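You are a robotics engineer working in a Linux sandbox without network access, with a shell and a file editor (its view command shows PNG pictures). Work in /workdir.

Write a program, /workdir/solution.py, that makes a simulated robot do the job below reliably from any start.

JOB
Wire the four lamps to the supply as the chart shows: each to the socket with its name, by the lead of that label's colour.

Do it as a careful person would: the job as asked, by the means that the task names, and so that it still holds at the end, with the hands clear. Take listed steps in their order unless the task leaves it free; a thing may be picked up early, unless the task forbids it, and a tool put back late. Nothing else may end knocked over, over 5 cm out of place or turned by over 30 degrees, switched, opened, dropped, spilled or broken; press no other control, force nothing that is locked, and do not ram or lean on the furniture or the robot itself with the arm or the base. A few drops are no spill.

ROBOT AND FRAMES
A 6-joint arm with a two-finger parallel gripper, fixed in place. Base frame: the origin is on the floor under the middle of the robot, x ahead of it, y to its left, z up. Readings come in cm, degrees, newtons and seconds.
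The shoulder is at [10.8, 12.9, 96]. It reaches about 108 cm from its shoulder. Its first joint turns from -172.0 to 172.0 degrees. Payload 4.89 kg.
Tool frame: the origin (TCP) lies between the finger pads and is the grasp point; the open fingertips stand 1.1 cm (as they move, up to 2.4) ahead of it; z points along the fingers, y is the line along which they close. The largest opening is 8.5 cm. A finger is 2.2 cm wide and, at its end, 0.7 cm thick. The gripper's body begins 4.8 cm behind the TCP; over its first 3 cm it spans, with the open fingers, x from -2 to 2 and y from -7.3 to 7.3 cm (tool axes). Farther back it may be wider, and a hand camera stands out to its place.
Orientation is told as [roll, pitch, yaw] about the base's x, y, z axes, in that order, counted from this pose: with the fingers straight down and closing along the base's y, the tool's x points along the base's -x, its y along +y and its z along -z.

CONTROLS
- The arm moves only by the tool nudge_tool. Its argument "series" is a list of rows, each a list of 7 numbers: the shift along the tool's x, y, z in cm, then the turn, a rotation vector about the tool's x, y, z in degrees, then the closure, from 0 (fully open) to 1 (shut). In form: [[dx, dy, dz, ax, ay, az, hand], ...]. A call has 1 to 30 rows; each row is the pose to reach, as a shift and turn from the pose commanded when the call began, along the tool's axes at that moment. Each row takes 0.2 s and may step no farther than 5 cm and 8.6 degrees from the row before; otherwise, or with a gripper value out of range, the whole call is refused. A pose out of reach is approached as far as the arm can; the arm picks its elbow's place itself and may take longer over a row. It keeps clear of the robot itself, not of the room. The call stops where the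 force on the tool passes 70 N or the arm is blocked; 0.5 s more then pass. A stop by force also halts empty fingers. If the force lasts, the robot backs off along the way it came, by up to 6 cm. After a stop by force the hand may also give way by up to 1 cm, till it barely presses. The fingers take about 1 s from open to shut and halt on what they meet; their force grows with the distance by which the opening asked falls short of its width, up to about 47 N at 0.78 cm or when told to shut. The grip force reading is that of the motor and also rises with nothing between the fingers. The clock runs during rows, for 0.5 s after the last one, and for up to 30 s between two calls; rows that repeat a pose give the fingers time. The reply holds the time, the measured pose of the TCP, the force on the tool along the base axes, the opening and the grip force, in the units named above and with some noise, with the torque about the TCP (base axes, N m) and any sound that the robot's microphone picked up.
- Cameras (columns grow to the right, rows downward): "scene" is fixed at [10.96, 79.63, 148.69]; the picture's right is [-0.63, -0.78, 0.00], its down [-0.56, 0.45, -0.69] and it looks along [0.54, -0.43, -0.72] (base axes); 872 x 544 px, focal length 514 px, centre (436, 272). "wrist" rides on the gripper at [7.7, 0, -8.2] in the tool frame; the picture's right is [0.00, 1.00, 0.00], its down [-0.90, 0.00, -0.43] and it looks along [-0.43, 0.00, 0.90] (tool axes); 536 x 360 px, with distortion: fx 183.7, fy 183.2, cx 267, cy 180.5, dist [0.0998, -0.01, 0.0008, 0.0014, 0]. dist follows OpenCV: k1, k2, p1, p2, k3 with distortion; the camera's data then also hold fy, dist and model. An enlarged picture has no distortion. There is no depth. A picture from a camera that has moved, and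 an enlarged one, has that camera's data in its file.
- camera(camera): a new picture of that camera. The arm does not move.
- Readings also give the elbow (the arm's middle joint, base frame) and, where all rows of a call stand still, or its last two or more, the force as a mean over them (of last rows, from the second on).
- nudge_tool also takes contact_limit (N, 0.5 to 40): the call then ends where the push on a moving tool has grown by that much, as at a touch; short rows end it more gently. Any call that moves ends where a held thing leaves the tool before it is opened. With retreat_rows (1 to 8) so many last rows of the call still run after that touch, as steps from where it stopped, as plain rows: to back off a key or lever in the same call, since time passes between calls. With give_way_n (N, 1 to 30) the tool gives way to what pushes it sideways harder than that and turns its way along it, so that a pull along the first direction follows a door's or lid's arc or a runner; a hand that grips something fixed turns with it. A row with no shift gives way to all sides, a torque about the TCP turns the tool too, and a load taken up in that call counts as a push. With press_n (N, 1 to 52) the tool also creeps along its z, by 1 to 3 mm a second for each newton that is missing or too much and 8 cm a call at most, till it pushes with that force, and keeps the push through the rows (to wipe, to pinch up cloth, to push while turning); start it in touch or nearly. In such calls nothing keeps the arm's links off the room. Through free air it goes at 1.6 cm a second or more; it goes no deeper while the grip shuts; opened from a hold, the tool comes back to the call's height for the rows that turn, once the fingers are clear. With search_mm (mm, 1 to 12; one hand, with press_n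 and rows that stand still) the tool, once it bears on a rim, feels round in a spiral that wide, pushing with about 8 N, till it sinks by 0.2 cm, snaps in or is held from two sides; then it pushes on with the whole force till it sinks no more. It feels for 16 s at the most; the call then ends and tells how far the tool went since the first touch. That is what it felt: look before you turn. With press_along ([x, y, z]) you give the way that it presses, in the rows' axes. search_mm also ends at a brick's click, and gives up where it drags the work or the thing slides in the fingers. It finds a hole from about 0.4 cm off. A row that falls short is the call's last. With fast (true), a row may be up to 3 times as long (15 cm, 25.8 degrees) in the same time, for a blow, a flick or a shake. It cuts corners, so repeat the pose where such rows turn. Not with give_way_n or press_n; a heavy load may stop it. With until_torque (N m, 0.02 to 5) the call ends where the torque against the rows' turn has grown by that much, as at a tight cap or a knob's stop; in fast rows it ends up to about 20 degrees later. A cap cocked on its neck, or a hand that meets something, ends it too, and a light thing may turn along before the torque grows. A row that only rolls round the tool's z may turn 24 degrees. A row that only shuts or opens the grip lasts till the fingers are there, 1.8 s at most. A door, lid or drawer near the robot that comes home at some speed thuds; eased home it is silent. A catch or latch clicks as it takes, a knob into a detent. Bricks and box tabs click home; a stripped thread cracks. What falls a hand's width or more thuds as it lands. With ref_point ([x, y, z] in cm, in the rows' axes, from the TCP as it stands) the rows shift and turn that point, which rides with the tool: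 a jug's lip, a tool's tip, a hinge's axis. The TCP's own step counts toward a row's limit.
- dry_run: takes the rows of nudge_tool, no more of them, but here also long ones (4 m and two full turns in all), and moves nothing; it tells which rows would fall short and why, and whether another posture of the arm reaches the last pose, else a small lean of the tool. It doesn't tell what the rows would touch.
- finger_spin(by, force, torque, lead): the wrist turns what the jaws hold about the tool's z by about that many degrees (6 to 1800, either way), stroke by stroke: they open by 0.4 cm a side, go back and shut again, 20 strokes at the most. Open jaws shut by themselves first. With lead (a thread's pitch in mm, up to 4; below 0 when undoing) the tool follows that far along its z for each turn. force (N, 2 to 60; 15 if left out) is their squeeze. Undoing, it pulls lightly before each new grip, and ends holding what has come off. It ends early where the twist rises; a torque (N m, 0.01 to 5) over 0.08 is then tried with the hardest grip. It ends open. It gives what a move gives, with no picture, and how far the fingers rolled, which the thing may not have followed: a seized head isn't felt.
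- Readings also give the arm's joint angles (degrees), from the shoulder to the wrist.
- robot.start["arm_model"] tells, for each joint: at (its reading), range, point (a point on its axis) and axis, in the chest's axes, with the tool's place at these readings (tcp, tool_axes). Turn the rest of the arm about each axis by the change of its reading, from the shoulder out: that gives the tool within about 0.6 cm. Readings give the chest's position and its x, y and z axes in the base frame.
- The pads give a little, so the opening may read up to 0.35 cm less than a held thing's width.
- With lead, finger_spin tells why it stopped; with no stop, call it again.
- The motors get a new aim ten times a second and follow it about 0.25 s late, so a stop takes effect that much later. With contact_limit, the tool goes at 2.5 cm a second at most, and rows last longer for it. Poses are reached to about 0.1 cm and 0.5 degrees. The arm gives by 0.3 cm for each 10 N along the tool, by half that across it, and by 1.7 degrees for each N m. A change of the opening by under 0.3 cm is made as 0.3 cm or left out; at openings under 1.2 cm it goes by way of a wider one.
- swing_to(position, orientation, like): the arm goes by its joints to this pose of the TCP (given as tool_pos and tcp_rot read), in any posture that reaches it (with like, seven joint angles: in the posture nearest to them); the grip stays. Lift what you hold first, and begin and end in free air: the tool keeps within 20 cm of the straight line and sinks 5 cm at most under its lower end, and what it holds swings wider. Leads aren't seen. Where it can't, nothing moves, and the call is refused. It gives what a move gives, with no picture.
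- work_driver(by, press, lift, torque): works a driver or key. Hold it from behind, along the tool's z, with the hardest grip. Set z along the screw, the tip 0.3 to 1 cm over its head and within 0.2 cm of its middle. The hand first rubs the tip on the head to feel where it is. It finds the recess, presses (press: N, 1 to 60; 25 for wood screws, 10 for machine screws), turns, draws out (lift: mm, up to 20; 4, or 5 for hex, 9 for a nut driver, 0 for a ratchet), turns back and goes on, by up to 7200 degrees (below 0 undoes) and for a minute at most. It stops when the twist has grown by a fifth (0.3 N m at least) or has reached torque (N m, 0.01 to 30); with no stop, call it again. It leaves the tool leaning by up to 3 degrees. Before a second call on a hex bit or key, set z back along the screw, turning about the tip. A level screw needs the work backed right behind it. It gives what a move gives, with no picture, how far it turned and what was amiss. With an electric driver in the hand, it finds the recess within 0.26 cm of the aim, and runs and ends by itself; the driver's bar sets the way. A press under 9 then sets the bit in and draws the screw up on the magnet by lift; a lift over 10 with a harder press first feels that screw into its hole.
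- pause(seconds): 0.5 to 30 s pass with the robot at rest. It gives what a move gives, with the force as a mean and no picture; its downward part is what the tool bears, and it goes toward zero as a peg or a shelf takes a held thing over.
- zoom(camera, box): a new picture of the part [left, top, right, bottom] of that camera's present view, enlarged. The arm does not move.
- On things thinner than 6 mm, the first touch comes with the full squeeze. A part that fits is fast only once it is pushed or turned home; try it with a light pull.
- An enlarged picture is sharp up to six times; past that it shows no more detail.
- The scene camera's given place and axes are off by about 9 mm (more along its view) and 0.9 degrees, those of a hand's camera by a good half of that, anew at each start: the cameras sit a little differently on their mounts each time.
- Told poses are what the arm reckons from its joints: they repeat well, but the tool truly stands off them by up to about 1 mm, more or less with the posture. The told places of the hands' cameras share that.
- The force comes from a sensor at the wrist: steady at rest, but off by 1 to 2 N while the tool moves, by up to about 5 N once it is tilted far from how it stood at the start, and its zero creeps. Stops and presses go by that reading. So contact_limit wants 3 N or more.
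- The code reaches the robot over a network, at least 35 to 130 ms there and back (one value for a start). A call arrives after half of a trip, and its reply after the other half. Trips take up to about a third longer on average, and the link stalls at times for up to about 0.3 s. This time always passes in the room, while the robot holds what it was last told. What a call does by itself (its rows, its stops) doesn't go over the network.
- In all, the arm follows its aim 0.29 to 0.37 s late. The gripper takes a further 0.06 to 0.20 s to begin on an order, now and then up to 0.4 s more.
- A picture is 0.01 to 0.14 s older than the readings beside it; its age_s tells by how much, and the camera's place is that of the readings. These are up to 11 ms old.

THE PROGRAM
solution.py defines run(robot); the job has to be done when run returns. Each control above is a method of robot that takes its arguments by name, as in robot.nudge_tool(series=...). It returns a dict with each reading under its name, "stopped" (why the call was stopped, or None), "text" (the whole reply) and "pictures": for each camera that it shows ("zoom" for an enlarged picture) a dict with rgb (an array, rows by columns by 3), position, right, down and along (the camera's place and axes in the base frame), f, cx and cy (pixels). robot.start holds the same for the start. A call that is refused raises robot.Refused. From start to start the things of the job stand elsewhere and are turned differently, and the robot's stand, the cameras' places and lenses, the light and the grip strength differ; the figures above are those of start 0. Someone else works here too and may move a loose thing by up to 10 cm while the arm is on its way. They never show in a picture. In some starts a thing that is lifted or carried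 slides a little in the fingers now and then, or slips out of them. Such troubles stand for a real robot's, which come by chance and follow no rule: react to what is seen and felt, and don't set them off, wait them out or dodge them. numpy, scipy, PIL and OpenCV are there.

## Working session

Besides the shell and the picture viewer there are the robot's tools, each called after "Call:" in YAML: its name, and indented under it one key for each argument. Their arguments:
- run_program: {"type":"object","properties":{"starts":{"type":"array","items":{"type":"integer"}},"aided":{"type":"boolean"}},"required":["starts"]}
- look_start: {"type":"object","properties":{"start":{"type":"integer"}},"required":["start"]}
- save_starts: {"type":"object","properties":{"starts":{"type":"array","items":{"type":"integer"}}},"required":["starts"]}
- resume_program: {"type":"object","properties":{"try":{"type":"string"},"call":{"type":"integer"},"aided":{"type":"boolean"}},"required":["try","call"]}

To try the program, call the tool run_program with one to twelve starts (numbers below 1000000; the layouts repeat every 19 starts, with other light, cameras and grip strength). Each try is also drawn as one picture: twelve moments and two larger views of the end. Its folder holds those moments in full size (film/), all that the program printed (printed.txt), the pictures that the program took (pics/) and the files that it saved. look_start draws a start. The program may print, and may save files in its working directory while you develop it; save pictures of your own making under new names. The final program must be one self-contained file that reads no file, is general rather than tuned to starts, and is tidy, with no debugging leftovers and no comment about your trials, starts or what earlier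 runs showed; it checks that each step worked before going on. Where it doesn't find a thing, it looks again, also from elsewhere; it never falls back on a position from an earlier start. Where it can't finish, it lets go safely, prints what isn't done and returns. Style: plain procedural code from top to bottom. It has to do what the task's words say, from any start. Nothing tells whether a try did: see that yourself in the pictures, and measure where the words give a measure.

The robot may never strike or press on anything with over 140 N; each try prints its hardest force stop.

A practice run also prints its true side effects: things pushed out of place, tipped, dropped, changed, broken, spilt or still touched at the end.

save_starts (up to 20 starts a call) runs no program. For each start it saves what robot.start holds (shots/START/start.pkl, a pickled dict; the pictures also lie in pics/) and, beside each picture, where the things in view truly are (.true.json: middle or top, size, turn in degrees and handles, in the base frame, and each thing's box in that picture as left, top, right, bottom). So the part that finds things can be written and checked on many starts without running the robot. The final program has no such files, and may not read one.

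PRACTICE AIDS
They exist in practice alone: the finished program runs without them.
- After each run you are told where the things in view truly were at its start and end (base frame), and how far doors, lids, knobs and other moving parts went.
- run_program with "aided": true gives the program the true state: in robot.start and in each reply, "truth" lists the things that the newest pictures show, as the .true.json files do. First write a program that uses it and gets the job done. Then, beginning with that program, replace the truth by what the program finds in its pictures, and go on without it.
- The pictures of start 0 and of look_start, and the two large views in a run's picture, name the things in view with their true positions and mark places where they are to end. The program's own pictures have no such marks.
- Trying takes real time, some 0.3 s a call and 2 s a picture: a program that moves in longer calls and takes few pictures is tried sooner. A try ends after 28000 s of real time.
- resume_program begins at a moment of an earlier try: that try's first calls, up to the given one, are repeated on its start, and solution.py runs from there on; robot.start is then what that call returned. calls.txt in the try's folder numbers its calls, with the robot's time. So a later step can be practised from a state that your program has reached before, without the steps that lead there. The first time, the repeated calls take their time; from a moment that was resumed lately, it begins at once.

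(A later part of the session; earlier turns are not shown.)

```bash
cd /workdir && cat src/g_work.py; cat dev/build.py dev/hooks.py dev/load.py dev/draw.py dev/one.py
```

```text
# ---------------------------------------------------------------- handling a plug

def around(plug, size=2.9):
    return plug[0] + size * np.vstack([np.eye(3), -np.eye(3)])


def holding(grasp):
    return abs(world["reply"]["grip_width"] - grasp["width"] + 0.05) < 0.22


def let_go(robot, opening):
    """Open the jaws and draw the hand out backward."""
    set_jaws(robot, opening)
    here = tool()
    follow(robot, [raised(shifted(here, 6 * unit(UP - here[1][:, 2])), 0)], 2.0)


def take(robot, colour, plug, grasp):
    """Close the jaws on the plug, following it if it gives way. False if they don't get it."""
    goal, world["opening"] = grasp["tool"], grasp["opening"]
    if not travel(robot, shifted(goal, 3.5 * UP), 17):
        return False
    for height in (3.5, 0):
        tip = 2 if abs(plug[1][2, 2]) < 0.1 else 8
        now, borne = fit_plug([look(robot, around(plug, 3.4))], colour, plug, (0.6, 0.6, 0.04 * tip, tip / 2, tip / 2, 12),
                              reaches=(0.6, 0.4, 0.2, 0.1, 0.06))
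        if likeness(borne) < 0.5:
            if height:
                return False
            break
        moved = compose(now, compose(inverse(plug), goal))
        moved = shifted(moved, UP * max(clearances(*goal, 2)[1].clip(max=0.13) - clearances(*moved, 2)[1], 0))
        if not height and np.linalg.norm(moved[0] - goal[0]) < 0.15:
            break
        if clearances(*moved, grasp["opening"])[0] < 0 or not reachable(*moved, -0.8):
            return False
        goal, plug = moved, now
        if not follow(robot, [shifted(goal, 0.6 * height * UP), goal], 0.5, contact_limit=8):
            if tool()[0][2] > goal[0][2] + 0.6:
                return False
    set_jaws(robot, 0)
    return holding(grasp)


def load_of(grasp):
    return [np.r_[placed(grasp["held"], UP * along), 1.0] for along in (0, 1.4)]


def put_down(robot, grasp, anchor, tried):
    """Lay the held plug where it is better to take. Gives the place."""
    goal = resting_place(grasp, anchor, tried)
    if goal is not None:
        travel(robot, shifted(goal, 1.5 * UP), 6, 2.5, load_of(grasp))
        follow(robot, [goal], 0.4, contact_limit=5)
    else:
        follow(robot, [grasp["tool"]], 0.5, contact_limit=5)
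    place = compose(tool(), grasp["held"])[0]
    let_go(robot, grasp["width"] + 1.6)
    return place


def socket_shift(view, name, colour):
    """How far the label in this picture shows its socket to lie from where it is reckoned."""
    strip, shift = world["strips"][name], np.zeros(3)
    for reach in (0.25, 0.12, 0.06):
        local, normals, pixels = label_marks({**view, "at": view["at"] - shift}, name, colour, reach)
        if len(local) < 12:
            return np.zeros(3)

        def misses(x):
            points = strip_point({**strip, "yaw": strip["yaw"] + x[3]}, *(local - pivot).T) + centre + x[:3]
            return np.r_[np.sum((project(view, points) - pixels) * normals, -1) / 2, x / [0.15, 0.15, 0.15, 0.5]]

        pivot = np.array([place_in_row(name, strip, colour), STRIPS[name]["reach"], 0])
        centre = socket_of(name, colour) - strip["middle"]
        shift = least_squares(misses, np.r_[shift, 0], loss="cauchy", f_scale=2 * reach / 0.12).x[:3]
    return shift


def line_up(robot, plug, held, moves):
    """Bring the held plug to that pose, as closely as the arm can in so many moves."""
    goal = compose(plug, inverse(held))
    for _ in range(moves):
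        follow(robot, [goal], 1.0, holds=2)
        now = compose(tool(), held)
        if np.linalg.norm((placed(now, 2.3 * UP) - placed(plug, 2.3 * UP))[:2]) < 0.03:
            break


def press(robot, seat, held):
    """Push the plug down, giving way sideways, till it snaps, bears on the rim or takes the full force.
    Ends with the push eased off. Gives whether it snapped, and how far it stands over its seat."""
    step(robot, np.zeros(3), 1)
    rest, aim, world["heard"] = force(), tool()[0], ""
    shift = -UP * max(compose(tool(), held)[0][2] - seat[0][2] - 0.75, 0.25)
    for _ in range(16):
        step(robot, shift)
        aim, felt = aim + shift, force() - rest
        proud = compose(tool(), held)[0][2] - seat[0][2]
        if "snap" in world["heard"] or felt[2] > (8 if proud > 0.75 else 20 if proud > 0.65 else 50) or proud < -0.4:
            break
        shift = np.r_[np.clip(0.012 * felt[:2], -0.08, 0.08), -0.3 if felt[2] < 15 else -0.45]
    snapped = "snap" in world["heard"]
    step(robot, tool()[0] - aim - 0.03 * UP, 1)
    return snapped, proud


def check_hold(robot, colour, grasp, touch=None):
    """Look at the held plug and note how it lies in the hand. False if the picture doesn't show it there."""
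    view = look(robot, placed(compose(tool(), grasp["held"]), CORNERS * [1.0, 0.4, 3.0]))
    held, borne = pose_in_hand(view, colour, grasp["held"], touch)
    if borne > 1.7:
        grasp["held"] = held
    return borne > 1.7


def plug_in_socket(robot, name, colour, grasp):
    """Carry the held plug over its socket and push it home. False if it is still in the hand, or lost."""
    way = way_in(name, colour, grasp["held"])
    seat = seated_pose(name, colour, way)
    over, via, touched = compose(shifted(seat, 3.5 * UP), inverse(grasp["held"])), [], None
    if name == "supply":
        via = [shifted(over, -6 * world["board"][:, 1])]
    travel(robot, over, 11 if name == "supply" else 14, 2.5, load_of(grasp), via)
    for along, across in SEARCH:
        if not holding(grasp):
            return False
        toward_camera = unit((placed(tool(), EYE) - seat[0]) * [1, 1, 0])
        line_up(robot, shifted(seat, 1.6 * UP + 1.7 * toward_camera), grasp["held"], 1)
        view = look(robot, label_corners(name, world["strips"][name], colour) + 0.4 * CORNERS[:, None])
        seat = shifted(seated_pose(name, colour, way), socket_shift(view, name, colour))
        check_hold(robot, colour, grasp, touched and (touched, seat[0][2] - BODY[2]))
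        if way_in(name, colour, grasp["held"]) != way:
            break
        line_up(robot, shifted(seat, world["board"] @ [along, across, 1.35]), grasp["held"], 3)
        snapped, proud = press(robot, seat, grasp["held"])
        if not snapped and proud < 0.65:
            set_jaws(robot, grasp["width"] + 0.5)
            step(robot, 0.4 * UP, 0)
            set_jaws(robot, 0)
            grasp["held"] = compose(inverse(tool()), shifted(seat, proud * UP))
            snapped, proud = press(robot, seat, grasp["held"])
        if snapped or proud < 0.2:
            let_go(robot, grasp["width"] + 1.4)
            return True
        touched = tool() if proud > 0.8 else None
        step(robot, (1.6 - proud) * UP, 0)
    follow(robot, [shifted(tool(), 5 * UP)], 1.5)
    return False


def is_home(view, name, colour):
    seat = seated_pose(name, colour)
    plug, borne = fit_plug([view], colour, seat, (0.1, 0.1, 0.4, 1, 1, 1), reaches=(0.4, 0.2, 0.1, 0.06))
    return borne["body"] > 0.4 and plug[0][2] < seat[0][2] + 0.3


# ---------------------------------------------------------------- the job

def connect(robot, name, colour):
    """Get a loose plug of that colour into that socket, in several attempts."""
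    other = next(key for key in STRIPS if key != name)
    anchor = socket_of(other, colour) if (other, colour) in world["seated"] else None
    near, failed, tried, misses = None, [], [], 0
    for _ in range(12):
        places = [near] if near is not None else sorted(
            survey(robot, colour, misses), key=lambda place: np.linalg.norm(place - socket_of(name, colour)))
        near = grasp = None
        for place in places[:3]:
            plug = study(robot, colour, place)
            grasp = plug and choose_grasp(name, colour, plug, failed)
            if grasp:
                break
        if not grasp:
            misses += 1
            continue
        if not take(robot, colour, plug, grasp):
            failed.append(grasp["tool"])
            let_go(robot, grasp["opening"])
            near = plug[0]
            continue
        follow(robot, [raised(shifted(tool(), 2.5 * UP), 0)], 1.5)
        if grasp["fit"] and check_hold(robot, colour, grasp) and way_in(name, colour, grasp["held"]):
            if plug_in_socket(robot, name, colour, grasp):
                world["seated"].add((name, colour))
                return True
        if holding(grasp):
            near = put_down(robot, grasp, anchor, tried)
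            tried.append(near)
        else:
            let_go(robot, grasp["opening"])
    return False


def lead_order():
    """A lead whose lamp socket lies behind another's supply socket goes before that one: the hand
    reaches over the supply."""
    def blocks(colour):
        u = {name: {c: socket_of(name, c) @ world["board"][:, 0] for c in HUES} for name in STRIPS}
        return -min(abs(u["supply"][colour] - u["lamp"][c]) for c in HUES if c != colour)

    return sorted(HUES, key=lambda colour: round(blocks(colour)))


def run(robot):
    world.update(reply=robot.start, offset=np.zeros(3), mount=np.zeros(6), opening=STROKE, heard="", seated=set(),
                 lens=view_of(robot.start["pictures"]["wrist"]),
                 shoulder=np.add(robot.start["chest position"], robot.start["arm_model"]["point"][0]))
    if not find_board(robot):
        print("Not done: the supply and the lamps were not found.")
        return
    for colour, name in product(lead_order(), STRIPS):
        connect(robot, name, colour)
    travel(robot, camera_at(on_board(0, -10, 35), world["strips"]["supply"]["yaw"] - 90, 0))
    for colour, name in product(HUES, STRIPS):
        if (name, colour) not in world["seated"]:
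            print(f"Not done: the {colour} lead is not in its {name} socket.")
import glob, sys
s=''.join(open(f).read() for f in sorted(glob.glob('/workdir/src/*.py')))
if 'final' not in sys.argv:
    s+=open('/workdir/dev/hooks.py').read()
    for f in sys.argv[1:]: s+=open(f).read()
compile(s,'s','exec'); open('/workdir/solution.py','w').write(s); print(len(s.splitlines()),'lines')


# ================= development only =================
import pickle as _pk, time as _tm
np.set_printoptions(precision=2, suppress=True, linewidth=200)
_D = {'calls': 0, 'n': 0, 'depth': 0, 'truth': None}
class _Proxy:
    def __init__(s, r): s._r = r; s.start = r.start; s.Refused = r.Refused
    def __getattr__(s, k):
        f = getattr(s._r, k)
        def g(**kw):
            r = f(**kw); _D['calls'] += 1
            if r.get('truth') is not None: _D['truth'] = r['truth']
            if r.get('stopped') or r.get('heard'): _say('  !', k, r.get('stopped'), r.get('heard'), 'F', r.get('contact_force'), 'w', r.get('grip_width'))
            return r
        return g
def _say(*a): print(f"[{_D['calls']:4d} {world.get('reply', {}).get('t', 0):6.1f}]", *a)
def _uv(p): return ((p - world['origin']) @ world['board']).round(2)
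def _plug(p):
    n = p[1][:, 2] @ world['board']
    return f"{_uv(p[0])} head {(azimuth(n) + 270) % 360 - 180:.0f} down {-np.degrees(np.arcsin(n[2])):.0f} roll {np.degrees(np.arctan2(abs(p[1][2, 0]), abs(p[1][2, 1]))):.0f}"
def _held(h):
    n = h[1][:, 2]; a = np.degrees(np.arctan2(n[2], n[0]))
    gap = BODY[2] - max((np.array([s * PAD, 0, TIP]) - h[0]) @ n for s in (1, -1))
    return f"{h[0].round(3)} a {a:.1f} yaw {np.degrees(np.arcsin(n[1])):.1f} gap {gap:.2f}"
def _strip(a):
    if isinstance(a, dict) and 'rgb' in a: return {k: v for k, v in a.items() if k not in ('rgb', 'maps')}
    if isinstance(a, (list, tuple)): return type(a)(_strip(b) for b in a)
    return None if isinstance(a, _Proxy) else a
def _state(): return {k: (_strip(v) if k != 'reply' else {a: b for a, b in v.items() if a != 'pictures'}) for k, v in world.items()}
def _wrap(name, after=None, save=False, before=None):
    f = globals()[name]
    def g(*a):
        if before: _say(name, before(*a))
        blob = _pk.dumps((_strip(a), _state())) if save else None
        t = _tm.process_time(); r = f(*a); t = _tm.process_time() - t
        if save:
            with open(f"d{_D['calls']:04d}_{name}.pkl", 'wb') as o: o.write(blob)
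        if after: _say(name, '->', after(r, *a), f'({t:.1f}s)' if t > 1 else '')
        return r
    globals()[name] = g
_enlarged = enlarged
def enlarged(robot, camera, box):
    v = _enlarged(robot, camera, box); v['id'] = _D['calls']; return v
def _truth(colour, p):
    T = [t for t in (_D['truth'] or []) if t['name'] == colour + ' plug']
    if not T: return ''
    t = min(T, key=lambda t: np.linalg.norm(t['centre'] - p[0]))
    return f" | err {(p[0] - t['centre']) @ world['board']} tilt {t.get('tilt')}"
_fit = fit_plug
def fit_plug(views, colour, plug, *a, **k):
    r = _fit(views, colour, plug, *a, **k)
    _D['fit'] = r[1]
    if len(views) == 1:
        _say('    fit', views[0].get('id'), 'moved', (r[0][0] - plug[0]) @ world['board'], f"{turn_between(r[0][1], plug[1]):.1f}deg", np.array(list(r[1].values())), _truth(colour, r[0]))
        with open(f"d{_D['calls']:04d}_fit.pkl", 'wb') as o: _pk.dump((_strip((views, colour, plug, a, k, r)), _state()), o)
    return r
_step = step
def step(robot, shift, holds=2):
    r = _step(robot, shift, holds)
    _say('      step', shift @ world['board'], 'at', _uv(tool()[0]), 'F', force() @ world['board'], r['grip_width']); return r
_wrap('calibrate', lambda r, *a: f"{r:.2f} {world['mount']} {[(s['middle'], round(s['yaw'], 2)) for s in world['strips'].values()]}", True)
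_wrap('survey', lambda r, *a: [_uv(p)[:2].round(1).tolist() for p in r])
_wrap('plug_in', lambda r, v, c, n: r and _plug(r) + _truth(c, r), True)
_wrap('choose_grasp', lambda r, *a: r and f"fit {r['fit']} cost {r['cost']:.1f} w {r['width']} open {r['opening']:.1f} held {_held(r['held'])}", True)
_wrap('take', lambda r, *a: f"{r} width {world['reply']['grip_width']}")
_wrap('pose_in_hand', lambda r, v, c, h, t: f"{_held(r[0])} borne {r[1]:.1f} touch {bool(t)} est tilt {angle_between(compose(v['tool'], r[0])[1][:, 2], -UP):.1f}" + _truth(c, compose(v['tool'], r[0])), True)
_wrap('resting_place', lambda r, g, *a: r and _plug(compose(r, g['held'])), True)
_wrap('socket_shift', lambda r, *a: r @ world['board'], True)
_wrap('line_up', lambda r, _, p, h, n: f"err {(placed(compose(tool(), h), 2.3 * UP) - placed(p, 2.3 * UP)) @ world['board']} {turn_between(compose(tool(), h)[1], p[1]):.1f}")
_wrap('press', lambda r, *a: f"{r[0]} {r[1]:.2f}")
_wrap('connect', lambda r, _, n, c: f"======= {n} {c} {r}", True, lambda _, n, c: f"======= {n} {c}")
_run = run
def run(robot):
    _run(_Proxy(robot))
import glob, pickle, json, sys, time
sys.path.insert(0,'/workdir/dev')
from grid import grid
exec(compile(''.join(open(f).read() for f in sorted(glob.glob('/workdir/src/*.py'))),'sol','exec'))
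np.set_printoptions(precision=2,suppress=True,linewidth=200)
def draw(view,colour,plug,k=2,reach=0.08):
    im=cv2.resize(view['rgb'],None,fx=k,fy=k,interpolation=cv2.INTER_CUBIC)
    marks,scale=plug_marks(view,colour,plug,reach)
    for part,(local,n,px,seen) in marks.items():
        for p,q,s in zip(project(view,placed(plug,local)),px,seen):
            cv2.circle(im,tuple(((p+.5)*k-.5).round().astype(int)),2,(255,0,255),-1)
            if s: cv2.circle(im,tuple(((q+.5)*k-.5).round().astype(int)),1,(0,255,255),-1)
    return im
def tell(plug):
    n=plug[1][:,2]; return f"{plug[0].round(2)} az {azimuth(n):.1f} down {-np.degrees(np.arcsin(n[2])):.1f} roll {np.degrees(np.arctan2(abs(plug[1][2,0]),abs(plug[1][2,1]))):.1f}"
_IDX={}
def revive(run,a):
    if isinstance(a,dict) and 'id' in a and 'axes' in a:
        if run not in _IDX: _IDX[run]=[(f,json.load(open(f))) for f in sorted(glob.glob(f"{run}/pics/*_zoom.json"))]
        at=compose(a['tool'],(EYE,EYE_AXES))[0] if 'tool' in a else a['at']
        f=min(_IDX[run],key=lambda e:np.linalg.norm(at-e[1]['position'])+abs(e[1]['f']-a['f'][0])+abs(e[1]['cx']-a['c'][0])+abs(e[1]['cy']-a['c'][1]))[0][:-4]+'png'
        return {**a,'rgb':cv2.imread(f)[:,:,::-1].copy(),'maps':{}}
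    if isinstance(a,(list,tuple)): return type(a)(revive(run,b) for b in a)
    return a
def case(f):
    a,st=pickle.load(open(f,'rb')); world.clear(); world.update(st)
    return revive(f.rsplit('/',1)[0],a)
def _uv(p): return ((p - world['origin']) @ world['board']).round(2)
def _plug(p):
    n = p[1][:, 2] @ world['board']
    return f"{_uv(p[0])} head {(azimuth(n) + 270) % 360 - 180:.0f} down {-np.degrees(np.arcsin(n[2])):.0f} roll {np.degrees(np.arctan2(abs(p[1][2, 0]), abs(p[1][2, 1]))):.0f}"
def _held(h):
    n = h[1][:, 2]; a = np.degrees(np.arctan2(n[2], n[0]))
    gap = BODY[2] - max((np.array([s * PAD, 0, TIP]) - h[0]) @ n for s in (1, -1))
    return f"{h[0].round(3)} a {a:.1f} yaw {np.degrees(np.arcsin(n[1])):.1f} gap {gap:.2f}"
def label(im,t): cv2.putText(im,str(t),(6,30),0,1,(255,255,0),2); return im

def draw_held(view,colour,held,k=2):
    im=cv2.resize(view['rgb'],None,fx=k,fy=k,interpolation=cv2.INTER_CUBIC)
    plug=compose(view['tool'],held); scale=view["f"][0] / np.linalg.norm(plug[0] - view["at"]); out={}
    E=held_edges(held,colour)
    for name,(local,n,px) in held_marks(view,colour,held,E,0.06).items():
        r=E[name][2]*scale; pr=project(view,placed(plug,local))
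        out[name]=round(float(np.median(np.sum((px-pr)*n,-1))),3) if len(local) else None
        for p,q in zip(pr+n*scale*r,px+n*scale*r):
            cv2.circle(im,tuple(((p+.5)*k-.5).round().astype(int)),3,(255,0,255),-1)
            cv2.circle(im,tuple(((q+.5)*k-.5).round().astype(int)),1,(0,255,255),-1)
    return im,out

def lead_order(): return ['red', 'green']
```

View /workdir/start0/pics/000_scene.png

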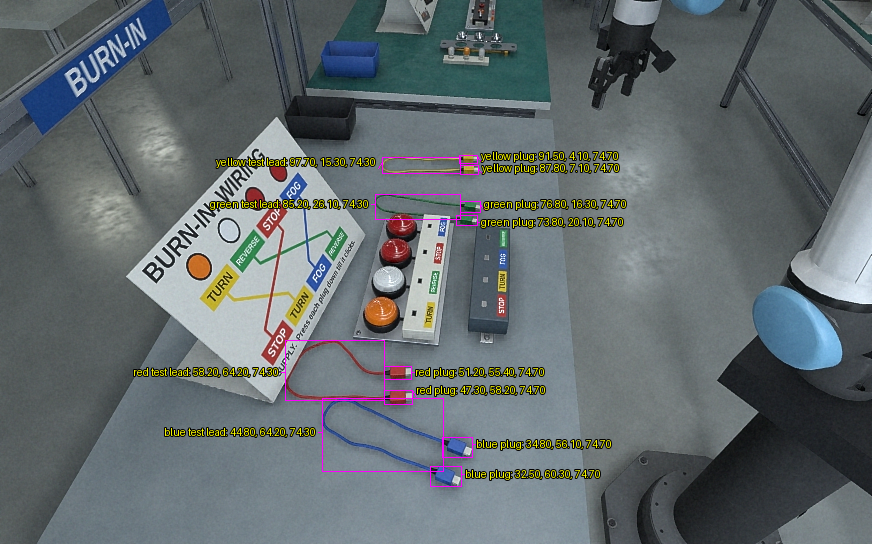

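```bash
cd /workdir && ls runs/013_start4 | head -80; ls runs/013_start4/film; nproc; free -g; grep -v "  step \|line_up\|  fit \|socket_shift" runs/013_start4/printed.txt | cut -c1-220
```

```text
calls.txt
d0013_calibrate.pkl
d0022_choose_grasp.pkl
d0022_plug_in.pkl
d0024_fit.pkl
d0026_fit.pkl
d0029_pose_in_hand.pkl
d0032_socket_shift.pkl
d0033_pose_in_hand.pkl
d0043_connect.pkl
d0052_plug_in.pkl
d0058_plug_in.pkl
d0064_choose_grasp.pkl
d0064_plug_in.pkl
d0066_fit.pkl
d0068_fit.pkl
d0071_pose_in_hand.pkl
d0074_socket_shift.pkl
d0075_pose_in_hand.pkl
d0087_connect.pkl
d0094_choose_grasp.pkl
d0094_plug_in.pkl
d0096_fit.pkl
d0098_fit.pkl
d0100_resting_place.pkl
d0110_choose_grasp.pkl
d0110_plug_in.pkl
d0112_fit.pkl
d0114_fit.pkl
d0117_pose_in_hand.pkl
d0120_socket_shift.pkl
d0121_pose_in_hand.pkl
d0133_connect.pkl
d0140_choose_grasp.pkl
d0140_plug_in.pkl
d0142_fit.pkl
d0144_fit.pkl
d0146_resting_place.pkl
d0156_choose_grasp.pkl
d0156_plug_in.pkl
d0158_fit.pkl
d0160_fit.pkl
d0169_choose_grasp.pkl
d0169_plug_in.pkl
d0171_fit.pkl
d0179_choose_grasp.pkl
d0179_plug_in.pkl
d0181_fit.pkl
d0183_fit.pkl
d0186_pose_in_hand.pkl
d0189_socket_shift.pkl
d0190_pose_in_hand.pkl
d0203_connect.pkl
d0212_choose_grasp.pkl
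d0212_plug_in.pkl
d0214_fit.pkl
d0216_fit.pkl
d0218_resting_place.pkl
d0228_choose_grasp.pkl
d0228_plug_in.pkl
d0230_fit.pkl
d0232_fit.pkl
d0235_pose_in_hand.pkl
d0238_socket_shift.pkl
d0239_pose_in_hand.pkl
d0250_connect.pkl
d0259_choose_grasp.pkl
d0259_plug_in.pkl
d0261_fit.pkl
d0263_fit.pkl
d0266_pose_in_hand.pkl
d0269_socket_shift.pkl
d0270_pose_in_hand.pkl
d0280_connect.pkl
d0289_choose_grasp.pkl
d0289_plug_in.pkl
d0291_fit.pkl
d0293_fit.pkl
d0295_resting_place.pkl
d0305_choose_grasp.pkl
00_0s.png
01_30s.png
02_53s.png
03_77s.png
04_103s.png
05_131s.png
06_168s.png
07_211s.png
08_263s.png
09_328s.png
10_409s.png
11_507s.png
2
               total        used        free      shared  buff/cache   available
Mem:               3           0           3           0           0           3
Swap:              0           0           0
[  13   18.5] calibrate -> 0.20 [ 0.31  0.11  0.48 -0.42  0.18 -0.69] [(array([50.44, 50.3 , 77.52]), np.float64(-45.16)), (array([41.3 , 41.22, 78.31]), np.float64(-45.2))] (2.4s)
[  13   18.5] connect ======= supply red
[  16   22.9] survey -> [[-19.2, -8.6], [-23.6, -10.3]] 
[  22   29.5] plug_in -> [-19.15  -8.74   0.66] head 20 down 0 roll 1 | err [0.05 0.05 0.07] tilt 90 (1.0s)
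[  22   29.5] choose_grasp -> fit True cost 0.0 w 1.8 open 3.4 held [-0.56 -0.    2.23] a 60.0 yaw 0.0 gap 0.30 
[  27   37.5] take -> True width 1.79 
[  29   38.8] pose_in_hand -> [-0.53  0.04  2.22] a 60.3 yaw -0.1 gap 0.31 borne 5.0 touch False est tilt 89.2 | err [0.03 0.06 0.1 ] tilt 90 
[  33   45.0] pose_in_hand -> [-0.54  0.03  2.22] a 60.2 yaw -0.2 gap 0.31 borne 4.7 touch False est tilt 0.4 | err [ 0.02 -0.01  0.08] tilt 2 
[  40   53.4]   ! nudge_tool None snap F [-0.7, -1.4, 8.9] w 1.79
[  41   55.8] press -> True 0.04 
[  43   58.7] connect -> ======= supply red True (2.8s)
[  43   58.7] connect ======= lamp red
[  46   61.0] survey -> [[-21.6, 29.4], [-18.3, 11.4], [-24.7, -10.4]] 
[  52   67.4] plug_in -> None 
[  58   73.1] plug_in -> None (1.8s)
[  64   81.7] plug_in -> [-24.53 -10.4    0.81] head -19 down 1 roll 89 | err [0.11 0.03 0.02] tilt 90 (1.0s)
[  64   81.7] choose_grasp -> fit True cost 0.5 w 1.4 open 3.0 held [-0.37 -0.    2.12] a 60.0 yaw -0.0 gap 0.30 
[  69   90.8] take -> True width 1.41 
[  71   92.1] pose_in_hand -> [-0.34  0.04  2.12] a 60.2 yaw 0.3 gap 0.32 borne 4.9 touch False est tilt 89.5 | err [0.05 0.1  0.08] tilt 90 
[  75   99.2] pose_in_hand -> [-0.42  0.02  2.19] a 59.8 yaw -0.2 gap 0.33 borne 4.4 touch False est tilt 0.6 | err [0.09 0.   0.11] tilt 1 
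[  84  110.4]   ! nudge_tool None snap F [-0.8, 0.0, 18.3] w 1.41
[  85  112.8] press -> True -0.04 
[  87  115.7] connect -> ======= lamp red True (5.4s)
[  87  115.7] connect ======= supply green
[  90  119.4] survey -> [[20.0, -8.3], [15.3, -9.6]] 
[  94  124.2] plug_in -> [15.34 -9.54  0.62] head 15 down 0 roll 0 | err [0.09 0.06 0.03] tilt 90 (1.2s)
[  94  124.2] choose_grasp -> fit False cost 0.0 w 1.8 open 3.4 held [0.16 0.   2.01] a 10.0 yaw 0.0 gap 0.30 
[  99  132.5] take -> True width 1.79 
[ 100  133.8] resting_place -> [31.   -7.    0.73] head 60 down 0 roll 0 
[ 110  149.7] plug_in -> [30.97 -6.89  0.72] head 62 down 2 roll 5 | err [0.11 0.04 0.13] tilt 90 (1.3s)
[ 110  149.7] choose_grasp -> fit True cost 0.1 w 1.8 open 3.4 held [-0.6   0.    2.26] a 60.0 yaw 0.0 gap 0.30 
[ 115  159.7] take -> True width 1.79 
[ 117  161.0] pose_in_hand -> [-0.61  0.03  2.22] a 59.3 yaw -0.2 gap 0.25 borne 4.9 touch False est tilt 89.4 | err [0.13 0.02 0.13] tilt 90 
[ 121  167.6] pose_in_hand -> [-0.64  0.03  2.26] a 58.5 yaw -0.4 gap 0.24 borne 4.7 touch False est tilt 0.8 | err [0.08 0.05 0.02] tilt 1 
[ 130  178.2]   ! nudge_tool None snap F [-0.4, -0.1, 10.5] w 1.79
[ 131  180.6] press -> True -0.05 
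[ 133  183.5] connect -> ======= supply green True (5.9s)
[ 133  183.5] connect ======= lamp green
[ 136  185.8] survey -> [[19.4, -8.6]] 
[ 140  190.6] plug_in -> [19.46 -8.64  0.56] head 24 down 0 roll 0 | err [ 0.12 -0.05 -0.04] tilt 90 (1.1s)
[ 140  190.6] choose_grasp -> fit False cost 0.0 w 1.8 open 3.4 held [0.16 0.   2.02] a 10.0 yaw 0.0 gap 0.30 
[ 145  198.9] take -> True width 1.79 
[ 146  200.2] resting_place -> [33.   -9.    0.73] head 45 down 0 roll 0 
[ 156  215.5] plug_in -> [32.92 -8.95  0.92] head 49 down 4 roll 61 | err [0.14 0.02 0.23] tilt 86 (1.5s)
[ 156  215.5] choose_grasp -> fit True cost 2.6 w 1.4 open 3.0 held [-0.24  0.    2.05] a 60.0 yaw -0.0 gap 0.30 
[ 161  225.4] take -> False width 1.79 
[ 169  235.9] plug_in -> [32.85 -8.95  0.83] head 49 down 4 roll 61 | err [0.08 0.02 0.14] tilt 86 (1.6s)
[ 169  235.9] choose_grasp -> fit True cost 3.6 w 1.4 open 3.0 held [-0.13  0.    2.19] a 48.0 yaw 0.0 gap 0.30 
[ 171  241.3] take -> False width 2.94 
[ 179  251.8] plug_in -> [32.89 -8.92  0.86] head 50 down 5 roll 13 | err [0.11 0.05 0.17] tilt 86 (1.6s)
[ 179  251.8] choose_grasp -> fit True cost 0.7 w 1.8 open 3.4 held [-0.73  0.    2.33] a 60.0 yaw 0.0 gap 0.30 
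[ 184  261.8] take -> True width 1.79 
[ 186  263.1] pose_in_hand -> [-0.68  0.04  2.39] a 56.2 yaw 0.1 gap 0.27 borne 4.9 touch False est tilt 88.5 | err [0.02 0.04 0.12] tilt 89 
[ 190  270.3] pose_in_hand -> [-0.69  0.04  2.4 ] a 55.1 yaw -0.2 gap 0.25 borne 4.9 touch False est tilt 1.1 | err [0.06 0.02 0.05] tilt 1 
[ 200  282.4]   ! nudge_tool None snap F [-0.8, -1.9, 13.6] w 1.79
[ 201  284.8] press -> True 0.01 
[ 203  287.8] connect -> ======= lamp green True (10.3s)
[ 203  287.8] connect ======= supply yellow
[ 206  290.1] survey -> [[27.6, 0.9], [32.4, 0.4]] 
[ 212  297.0] plug_in -> [27.53  1.    0.62] head -6 down 0 roll 0 | err [0.09 0.16 0.02] tilt 90 (1.6s)
[ 212  297.0] choose_grasp -> fit False cost 0.0 w 1.8 open 3.4 held [ 0.16 -0.    2.01] a 10.0 yaw -0.0 gap 0.30 
[ 217  305.7] take -> True width 1.79 
[ 218  307.0] resting_place -> [29.   -7.    0.73] head 0 down -0 roll 0 (1.0s)
[ 228  321.0] plug_in -> [29.02 -6.87  0.55] head 1 down 0 roll 0 | err [ 0.07  0.13 -0.04] tilt 90 (1.4s)
[ 228  321.0] choose_grasp -> fit True cost 0.0 w 1.8 open 3.4 held [-0.53  0.    2.22] a 60.0 yaw 0.0 gap 0.30 
[ 233  329.7] take -> True width 1.79 
[ 235  331.0] pose_in_hand -> [-0.48  0.03  2.19] a 60.5 yaw -0.1 gap 0.31 borne 5.0 touch False est tilt 89.3 | err [0.03 0.03 0.1 ] tilt 90 
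[ 239  337.4] pose_in_hand -> [-0.5   0.03  2.19] a 60.4 yaw -0.2 gap 0.30 borne 4.8 touch False est tilt 0.2 | err [ 0.01 -0.01  0.07] tilt 1 
[ 247  346.9]   ! nudge_tool None snap F [-0.1, -0.7, 12.2] w 1.79
[ 248  349.2] press -> True 0.10 
[ 250  352.6] connect -> ======= supply yellow True (6.9s)
[ 250  352.6] connect ======= lamp yellow
[ 253  354.9] survey -> [[30.9, -1.8]] 
[ 259  361.9] plug_in -> [30.72 -1.78  0.8 ] head 73 down 3 roll 0 | err [0.02 0.05 0.1 ] tilt 87 (1.2s)
[ 259  361.9] choose_grasp -> fit True cost 0.0 w 1.8 open 3.4 held [-0.47  0.    2.18] a 60.0 yaw -0.0 gap 0.30 
[ 264  372.0] take -> True width 1.79 
[ 266  373.3] pose_in_hand -> [-0.57  0.03  2.17] a 60.2 yaw 0.1 gap 0.25 borne 4.9 touch False est tilt 87.0 | err [ 0.09 -0.05  0.16] tilt 88 
[ 270  380.8] pose_in_hand -> [-0.57  0.03  2.2 ] a 56.3 yaw -0.2 gap 0.19 borne 5.0 touch False est tilt 3.8 | err [-0.01 -0.05  0.08] tilt 4 
[ 277  388.9]   ! nudge_tool None snap F [0.1, -0.3, 8.5] w 1.79
[ 278  391.3] press -> True 0.00 
[ 280  394.2] connect -> ======= lamp yellow True (2.9s)
[ 280  394.2] connect ======= supply blue
[ 281  394.2]   ! nudge_tool None pop, thud F [0.7, 0.5, -0.4] w 3.17
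[ 283  396.7] survey -> [[-32.4, 3.6], [-37.1, 2.8]] 
[ 289  405.2] plug_in -> [-32.43   3.38   0.67] head 9 down 0 roll 1 | err [0.1  0.05 0.08] tilt 90 (1.4s)
[ 289  405.2] choose_grasp -> fit False cost 0.0 w 1.8 open 3.4 held [0.16 0.   2.02] a 10.0 yaw 0.0 gap 0.30 
[ 294  414.1] take -> True width 1.79 
[ 295  415.3] resting_place -> [-33.    -7.     0.72] head 0 down -0 roll 0 (1.2s)
[ 305  429.8] plug_in -> [-33.01  -6.96   0.71] head -2 down 0 roll 0 | err [ 0.12 -0.03  0.12] tilt 90 (1.5s)
[ 305  429.8] choose_grasp -> fit True cost 0.0 w 1.8 open 3.4 held [-0.53  0.    2.22] a 60.0 yaw 0.0 gap 0.30 
[ 310  438.8] take -> True width 1.79 
[ 312  440.0] pose_in_hand -> [-0.51  0.04  2.29] a 60.3 yaw 0.5 gap 0.38 borne 4.9 touch False est tilt 89.5 | err [0.03 0.04 0.1 ] tilt 90 
[ 316  447.1] pose_in_hand -> [-0.55  0.03  2.34] a 59.2 yaw 0.6 gap 0.38 borne 4.8 touch False est tilt 1.5 | err [ 0.08 -0.01  0.09] tilt 2 
[ 325  457.7]   ! nudge_tool None snap F [0.0, -0.4, 10.3] w 1.79
[ 326  460.1] press -> True 0.02 
[ 328  463.0] connect -> ======= supply blue True (6.8s)
[ 328  463.0] connect ======= lamp blue
[ 331  465.3] survey -> [[-26.4, -0.6]] 
[ 337  472.4] plug_in -> [-26.35  -0.84   0.74] head -71 down 2 roll 1 | err [ 0.16 -0.01  0.15] tilt 88 (1.6s)
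[ 337  472.4] choose_grasp -> fit True cost 0.5 w 1.8 open 3.4 held [-0.41  0.    2.29] a 54.0 yaw 0.0 gap 0.30 
[ 342  483.0] take -> True width 1.79 
[ 344  484.2] pose_in_hand -> [-0.37  0.03  2.25] a 54.5 yaw 0.2 gap 0.30 borne 5.0 touch False est tilt 87.1 | err [0.12 0.02 0.17] tilt 88 
[ 348  491.2] pose_in_hand -> [-0.4   0.03  2.28] a 53.4 yaw 0.5 gap 0.29 borne 4.9 touch False est tilt 1.3 | err [ 0.04 -0.04  0.09] tilt 2 
[ 355  499.3]   ! nudge_tool None snap F [-0.2, -0.1, 7.5] w 1.79
[ 356  501.7] press -> True -0.02 
[ 358  505.2] connect -> ======= lamp blue True (3.4s)
[ 359  505.2]   ! nudge_tool stopped in row 5: the force on the tool passed its limit at 90 N (the readings are from after the stop); the commanded pose is now the measured one pop F [-0.4, -0.3, -2.0] w 3.17
```

```bash
cd /workdir && ls runs/013_start4/*.png runs/013_start4/*.jpg 2>/dev/null; ls runs/013_start4/pics | head -20; tail -30 runs/013_start4/printed.txt | cut -c1-250; python3 - <<'E'
import pickle,numpy as np
L=pickle.load(open('dev/layouts.pkl','rb'))
print(type(L)); 
for k,v in (L.items() if isinstance(L,dict) else enumerate(L)):
    print(k,{n:(s['order'],s['middle'].round(1),round(s['yaw'])) for n,s in v.items()} if v else None)
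E
```

```text
runs/013_start4/film.png
000_scene.json
000_scene.png
000_wrist.json
000_wrist.png
001_zoom.json
001_zoom.png
003_zoom.json
003_zoom.png
005_zoom.json
005_zoom.png
008_zoom.json
008_zoom.png
010_zoom.json
010_zoom.png
013_zoom.json
013_zoom.png
015_zoom.json
015_zoom.png
018_zoom.json
018_zoom.png
[ 323  456.4]       step [-0.  -0.  -0.3] at [ 3.01 -1.69  7.76] F [-0.08 -0.42  9.56] 1.79
[ 324  457.7]       step [-0.01 -0.01 -0.3 ] at [ 2.99 -1.7   7.67] F [-0.32 -1.32 13.03] 1.79
[ 325  457.7]   ! nudge_tool None snap F [0.0, -0.4, 10.3] w 1.79
[ 325  459.0]       step [-0.01 -0.02 -0.3 ] at [ 3.01 -1.69  7.23] F [-0.15 -0.56 13.65] 1.79
[ 326  460.1]       step [0.01 0.06 0.42] at [ 3.01 -1.66  7.19] F [ 0.7   1.98 -0.4 ] 1.79
[ 326  460.1] press -> True 0.02 
[ 328  463.0] connect -> ======= supply blue True (6.8s)
[ 328  463.0] connect ======= lamp blue
[ 331  465.3] survey -> [[-26.4, -0.6]] 
[ 337  472.4] plug_in -> [-26.35  -0.84   0.74] head -71 down 2 roll 1 | err [ 0.16 -0.01  0.15] tilt 88 (1.6s)
[ 337  472.4] choose_grasp -> fit True cost 0.5 w 1.8 open 3.4 held [-0.41  0.    2.29] a 54.0 yaw 0.0 gap 0.30 
[ 339  478.4]     fit 339 moved [-0.02  0.03 -0.03] 0.3deg [1. 1. 1.]  | err [0.13 0.02 0.12] tilt 88
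[ 341  481.2]     fit 341 moved [-0.04  0.02 -0.03] 0.3deg [1. 1. 1.]  | err [0.09 0.04 0.09] tilt 88
[ 342  483.0] take -> True width 1.79 
[ 344  484.2] pose_in_hand -> [-0.37  0.03  2.25] a 54.5 yaw 0.2 gap 0.30 borne 5.0 touch False est tilt 87.1 | err [0.12 0.02 0.17] tilt 88 
[ 346  491.2] line_up -> err [-0.01 -0.02  0.08] 0.2 
[ 347  491.2] socket_shift -> [-0.05  0.01 -0.03] 
[ 348  491.2] pose_in_hand -> [-0.4   0.03  2.28] a 53.4 yaw 0.5 gap 0.29 borne 4.9 touch False est tilt 1.3 | err [ 0.04 -0.04  0.09] tilt 2 
[ 349  493.2] line_up -> err [-0.    0.02 -0.01] 0.3 
[ 350  494.3]       step [0. 0. 0.] at [11.96 10.84  7.61] F [ 0.59  0.32 -1.45] 1.79
[ 351  495.5]       step [ 0.    0.   -0.59] at [11.94 10.78  7.04] F [ 0.55 -0.44  0.77] 1.79
[ 352  496.8]       step [-0.   -0.01 -0.3 ] at [11.95 10.76  6.94] F [ 0.26 -0.16  3.73] 1.79
[ 353  498.1]       step [-0.   -0.01 -0.3 ] at [11.97 10.74  6.82] F [ 0.19 -0.78  6.38] 1.79
[ 354  499.3]       step [-0.   -0.01 -0.3 ] at [11.97 10.75  6.71] F [-0.   -1.25 10.54] 1.79
[ 355  499.3]   ! nudge_tool None snap F [-0.2, -0.1, 7.5] w 1.79
[ 355  500.6]       step [-0.01 -0.02 -0.3 ] at [11.99 10.75  6.23] F [ 0.04 -0.54  9.64] 1.79
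[ 356  501.7]       step [ 0.04 -0.04  0.38] at [11.99 10.76  6.23] F [-0.03  9.33 -2.8 ] 1.79
[ 356  501.7] press -> True -0.02 
[ 358  505.2] connect -> ======= lamp blue True (3.4s)
[ 359  505.2]   ! nudge_tool stopped in row 5: the force on the tool passed its limit at 90 N (the readings are from after the stop); the commanded pose is now the measured one pop F [-0.4, -0.3, -2.0] w 3.17
<class 'dict'>
0 {'lamp': (('yellow', 'green', 'red', 'blue'), array([64.9, 36.1, 77.4]), -45), 'supply': (('red', 'yellow', 'blue', 'green'), array([55.8, 27.3, 78.2]), -45)}
1 {'lamp': (('yellow', 'green', 'red', 'blue'), array([56.1, 50.4, 77.4]), -45), 'supply': (('red', 'yellow', 'blue', 'green'), array([47. , 41.2, 78.2]), -45)}
3 {'lamp': (('yellow', 'green', 'red', 'blue'), array([63.9, 43.2, 77.4]), -45), 'supply': (('red', 'yellow', 'blue', 'green'), array([55. , 33.9, 78.2]), -45)}
5 {'lamp': (('yellow', 'green', 'red', 'blue'), array([63.8, 53.3, 77.4]), -44), 'supply': (('red', 'yellow', 'blue', 'green'), array([54.9, 43. , 78.2]), -44)}
6 {'lamp': (('yellow', 'green', 'red', 'blue'), array([55.3, 60.5, 77.4]), -45), 'supply': (('red', 'yellow', 'blue', 'green'), array([46.4, 51.4, 78.2]), -45)}
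7 {'lamp': (('yellow', 'green', 'red', 'blue'), array([59.1, 37.1, 77.4]), -46), 'supply': (('red', 'yellow', 'blue', 'green'), array([50. , 28.2, 78.2]), -46)}
8 {'lamp': (('yellow', 'green', 'red', 'blue'), array([55.6, 57.1, 77.4]), -46), 'supply': (('red', 'yellow', 'blue', 'green'), array([46.4, 48. , 78.2]), -46)}
9 {'lamp': (('yellow', 'green', 'red', 'blue'), array([60.6, 46.9, 77.4]), -45), 'supply': (('red', 'yellow', 'blue', 'green'), array([51.4, 37.8, 78.2]), -45)}
10 {'lamp': (('yellow', 'green', 'red', 'blue'), array([60.2, 46.4, 77.4]), -46), 'supply': (('red', 'yellow', 'blue', 'green'), array([51.1, 37.4, 78.2]), -46)}
11 {'lamp': (('yellow', 'green', 'red', 'blue'), array([63.7, 36.7, 77.4]), -46), 'supply': (('red', 'yellow', 'blue', 'green'), array([54.4, 27.6, 78.2]), -46)}
14 {'lamp': (('yellow', 'green', 'red', 'blue'), array([61.2, 52.8, 77.4]), -45), 'supply': (('red', 'yellow', 'blue', 'green'), array([52.1, 43.8, 78.2]), -45)}
16 {'lamp': (('yellow', 'green', 'red', 'blue'), array([64.2, 46.1, 77.4]), -45), 'supply': (('red', 'yellow', 'blue', 'green'), array([54.9, 36.4, 78.2]), -45)}
17 {'lamp': (('yellow', 'green', 'red', 'blue'), array([55.7, 36.9, 77.4]), -45), 'supply': (('red', 'yellow', 'blue', 'green'), array([46.6, 28. , 78.2]), -45)}
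18 {'lamp': (('yellow', 'green', 'red', 'blue'), array([61.7, 55.3, 77.4]), -45), 'supply': (('red', 'yellow', 'blue', 'green'), array([52.4, 46. , 78.2]), -45)}
21 {'lamp': (('yellow', 'green', 'red', 'blue'), array([55.3, 41.3, 77.4]), -44), 'supply': (('red', 'yellow', 'blue', 'green'), array([46.3, 31.1, 78.2]), -45)}
22 {'lamp': (('yellow', 'green', 'red', 'blue'), array([66.9, 40. , 77.4]), -45), 'supply': (('red', 'yellow', 'blue', 'green'), array([57.7, 31. , 78.2]), -45)}
23 {'lamp': (('yellow', 'green', 'red', 'blue'), array([51. , 51. , 77.4]), -45), 'supply': (('red', 'yellow', 'blue', 'green'), array([41.8, 41.9, 78.2]), -45)}
24 {'lamp': (('yellow', 'green', 'red', 'blue'), array([59.3, 53.5, 77.4]), -45), 'supply': (('red', 'yellow', 'blue', 'green'), array([50.2, 44.3, 78.2]), -45)}
25 {'lamp': (('yellow', 'green', 'red', 'blue'), array([58.6, 58.4, 77.4]), -44), 'supply': (('red', 'yellow', 'blue', 'green'), array([49.4, 49.1, 78.2]), -45)}
26 {'lamp': (('yellow', 'green', 'red', 'blue'), array([57.3, 34.6, 77.4]), -45), 'supply': (('red', 'yellow', 'blue', 'green'), array([48.2, 25.6, 78.2]), -45)}
27 {'lamp': (('yellow', 'green', 'red', 'blue'), array([53.9, 55. , 77.4]), -45), 'supply': (('red', 'yellow', 'blue', 'green'), array([44.8, 46.1, 78.2]), -45)}
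29 {'lamp': (('yellow', 'green', 'red', 'blue'), array([60.5, 48.1, 77.4]), -46), 'supply': (('red', 'yellow', 'blue', 'green'), array([51.1, 39. , 78.2]), -46)}
30 {'lamp': (('yellow', 'green', 'red', 'blue'), array([64.6, 36.3, 77.4]), -45), 'supply': (('red', 'yellow', 'blue', 'green'), array([55.4, 27.3, 78.2]), -45)}
31 {'lamp': (('yellow', 'green', 'red', 'blue'), array([62. , 54.7, 77.4]), -43), 'supply': (('red', 'yellow', 'blue', 'green'), array([53.2, 45.4, 78.2]), -43)}
33 {'lamp': (('yellow', 'green', 'red', 'blue'), array([60.6, 55.1, 77.4]), -45), 'supply': (('red', 'yellow', 'blue', 'green'), array([51.5, 45.7, 78.2]), -45)}
34 {'lamp': (('yellow', 'green', 'red', 'blue'), array([68.5, 40.1, 77.4]), -45), 'supply': (('red', 'yellow', 'blue', 'green'), array([59.1, 30.8, 78.2]), -45)}
35 {'lamp': (('yellow', 'green', 'red', 'blue'), array([62.3, 45.5, 77.4]), -45), 'supply': (('red', 'yellow', 'blue', 'green'), array([53.1, 36.1, 78.2]), -45)}
36 {'lamp': (('yellow', 'green', 'red', 'blue'), array([53.5, 40.5, 77.4]), -44), 'supply': (('red', 'yellow', 'blue', 'green'), array([44.4, 30.8, 78.2]), -44)}
```

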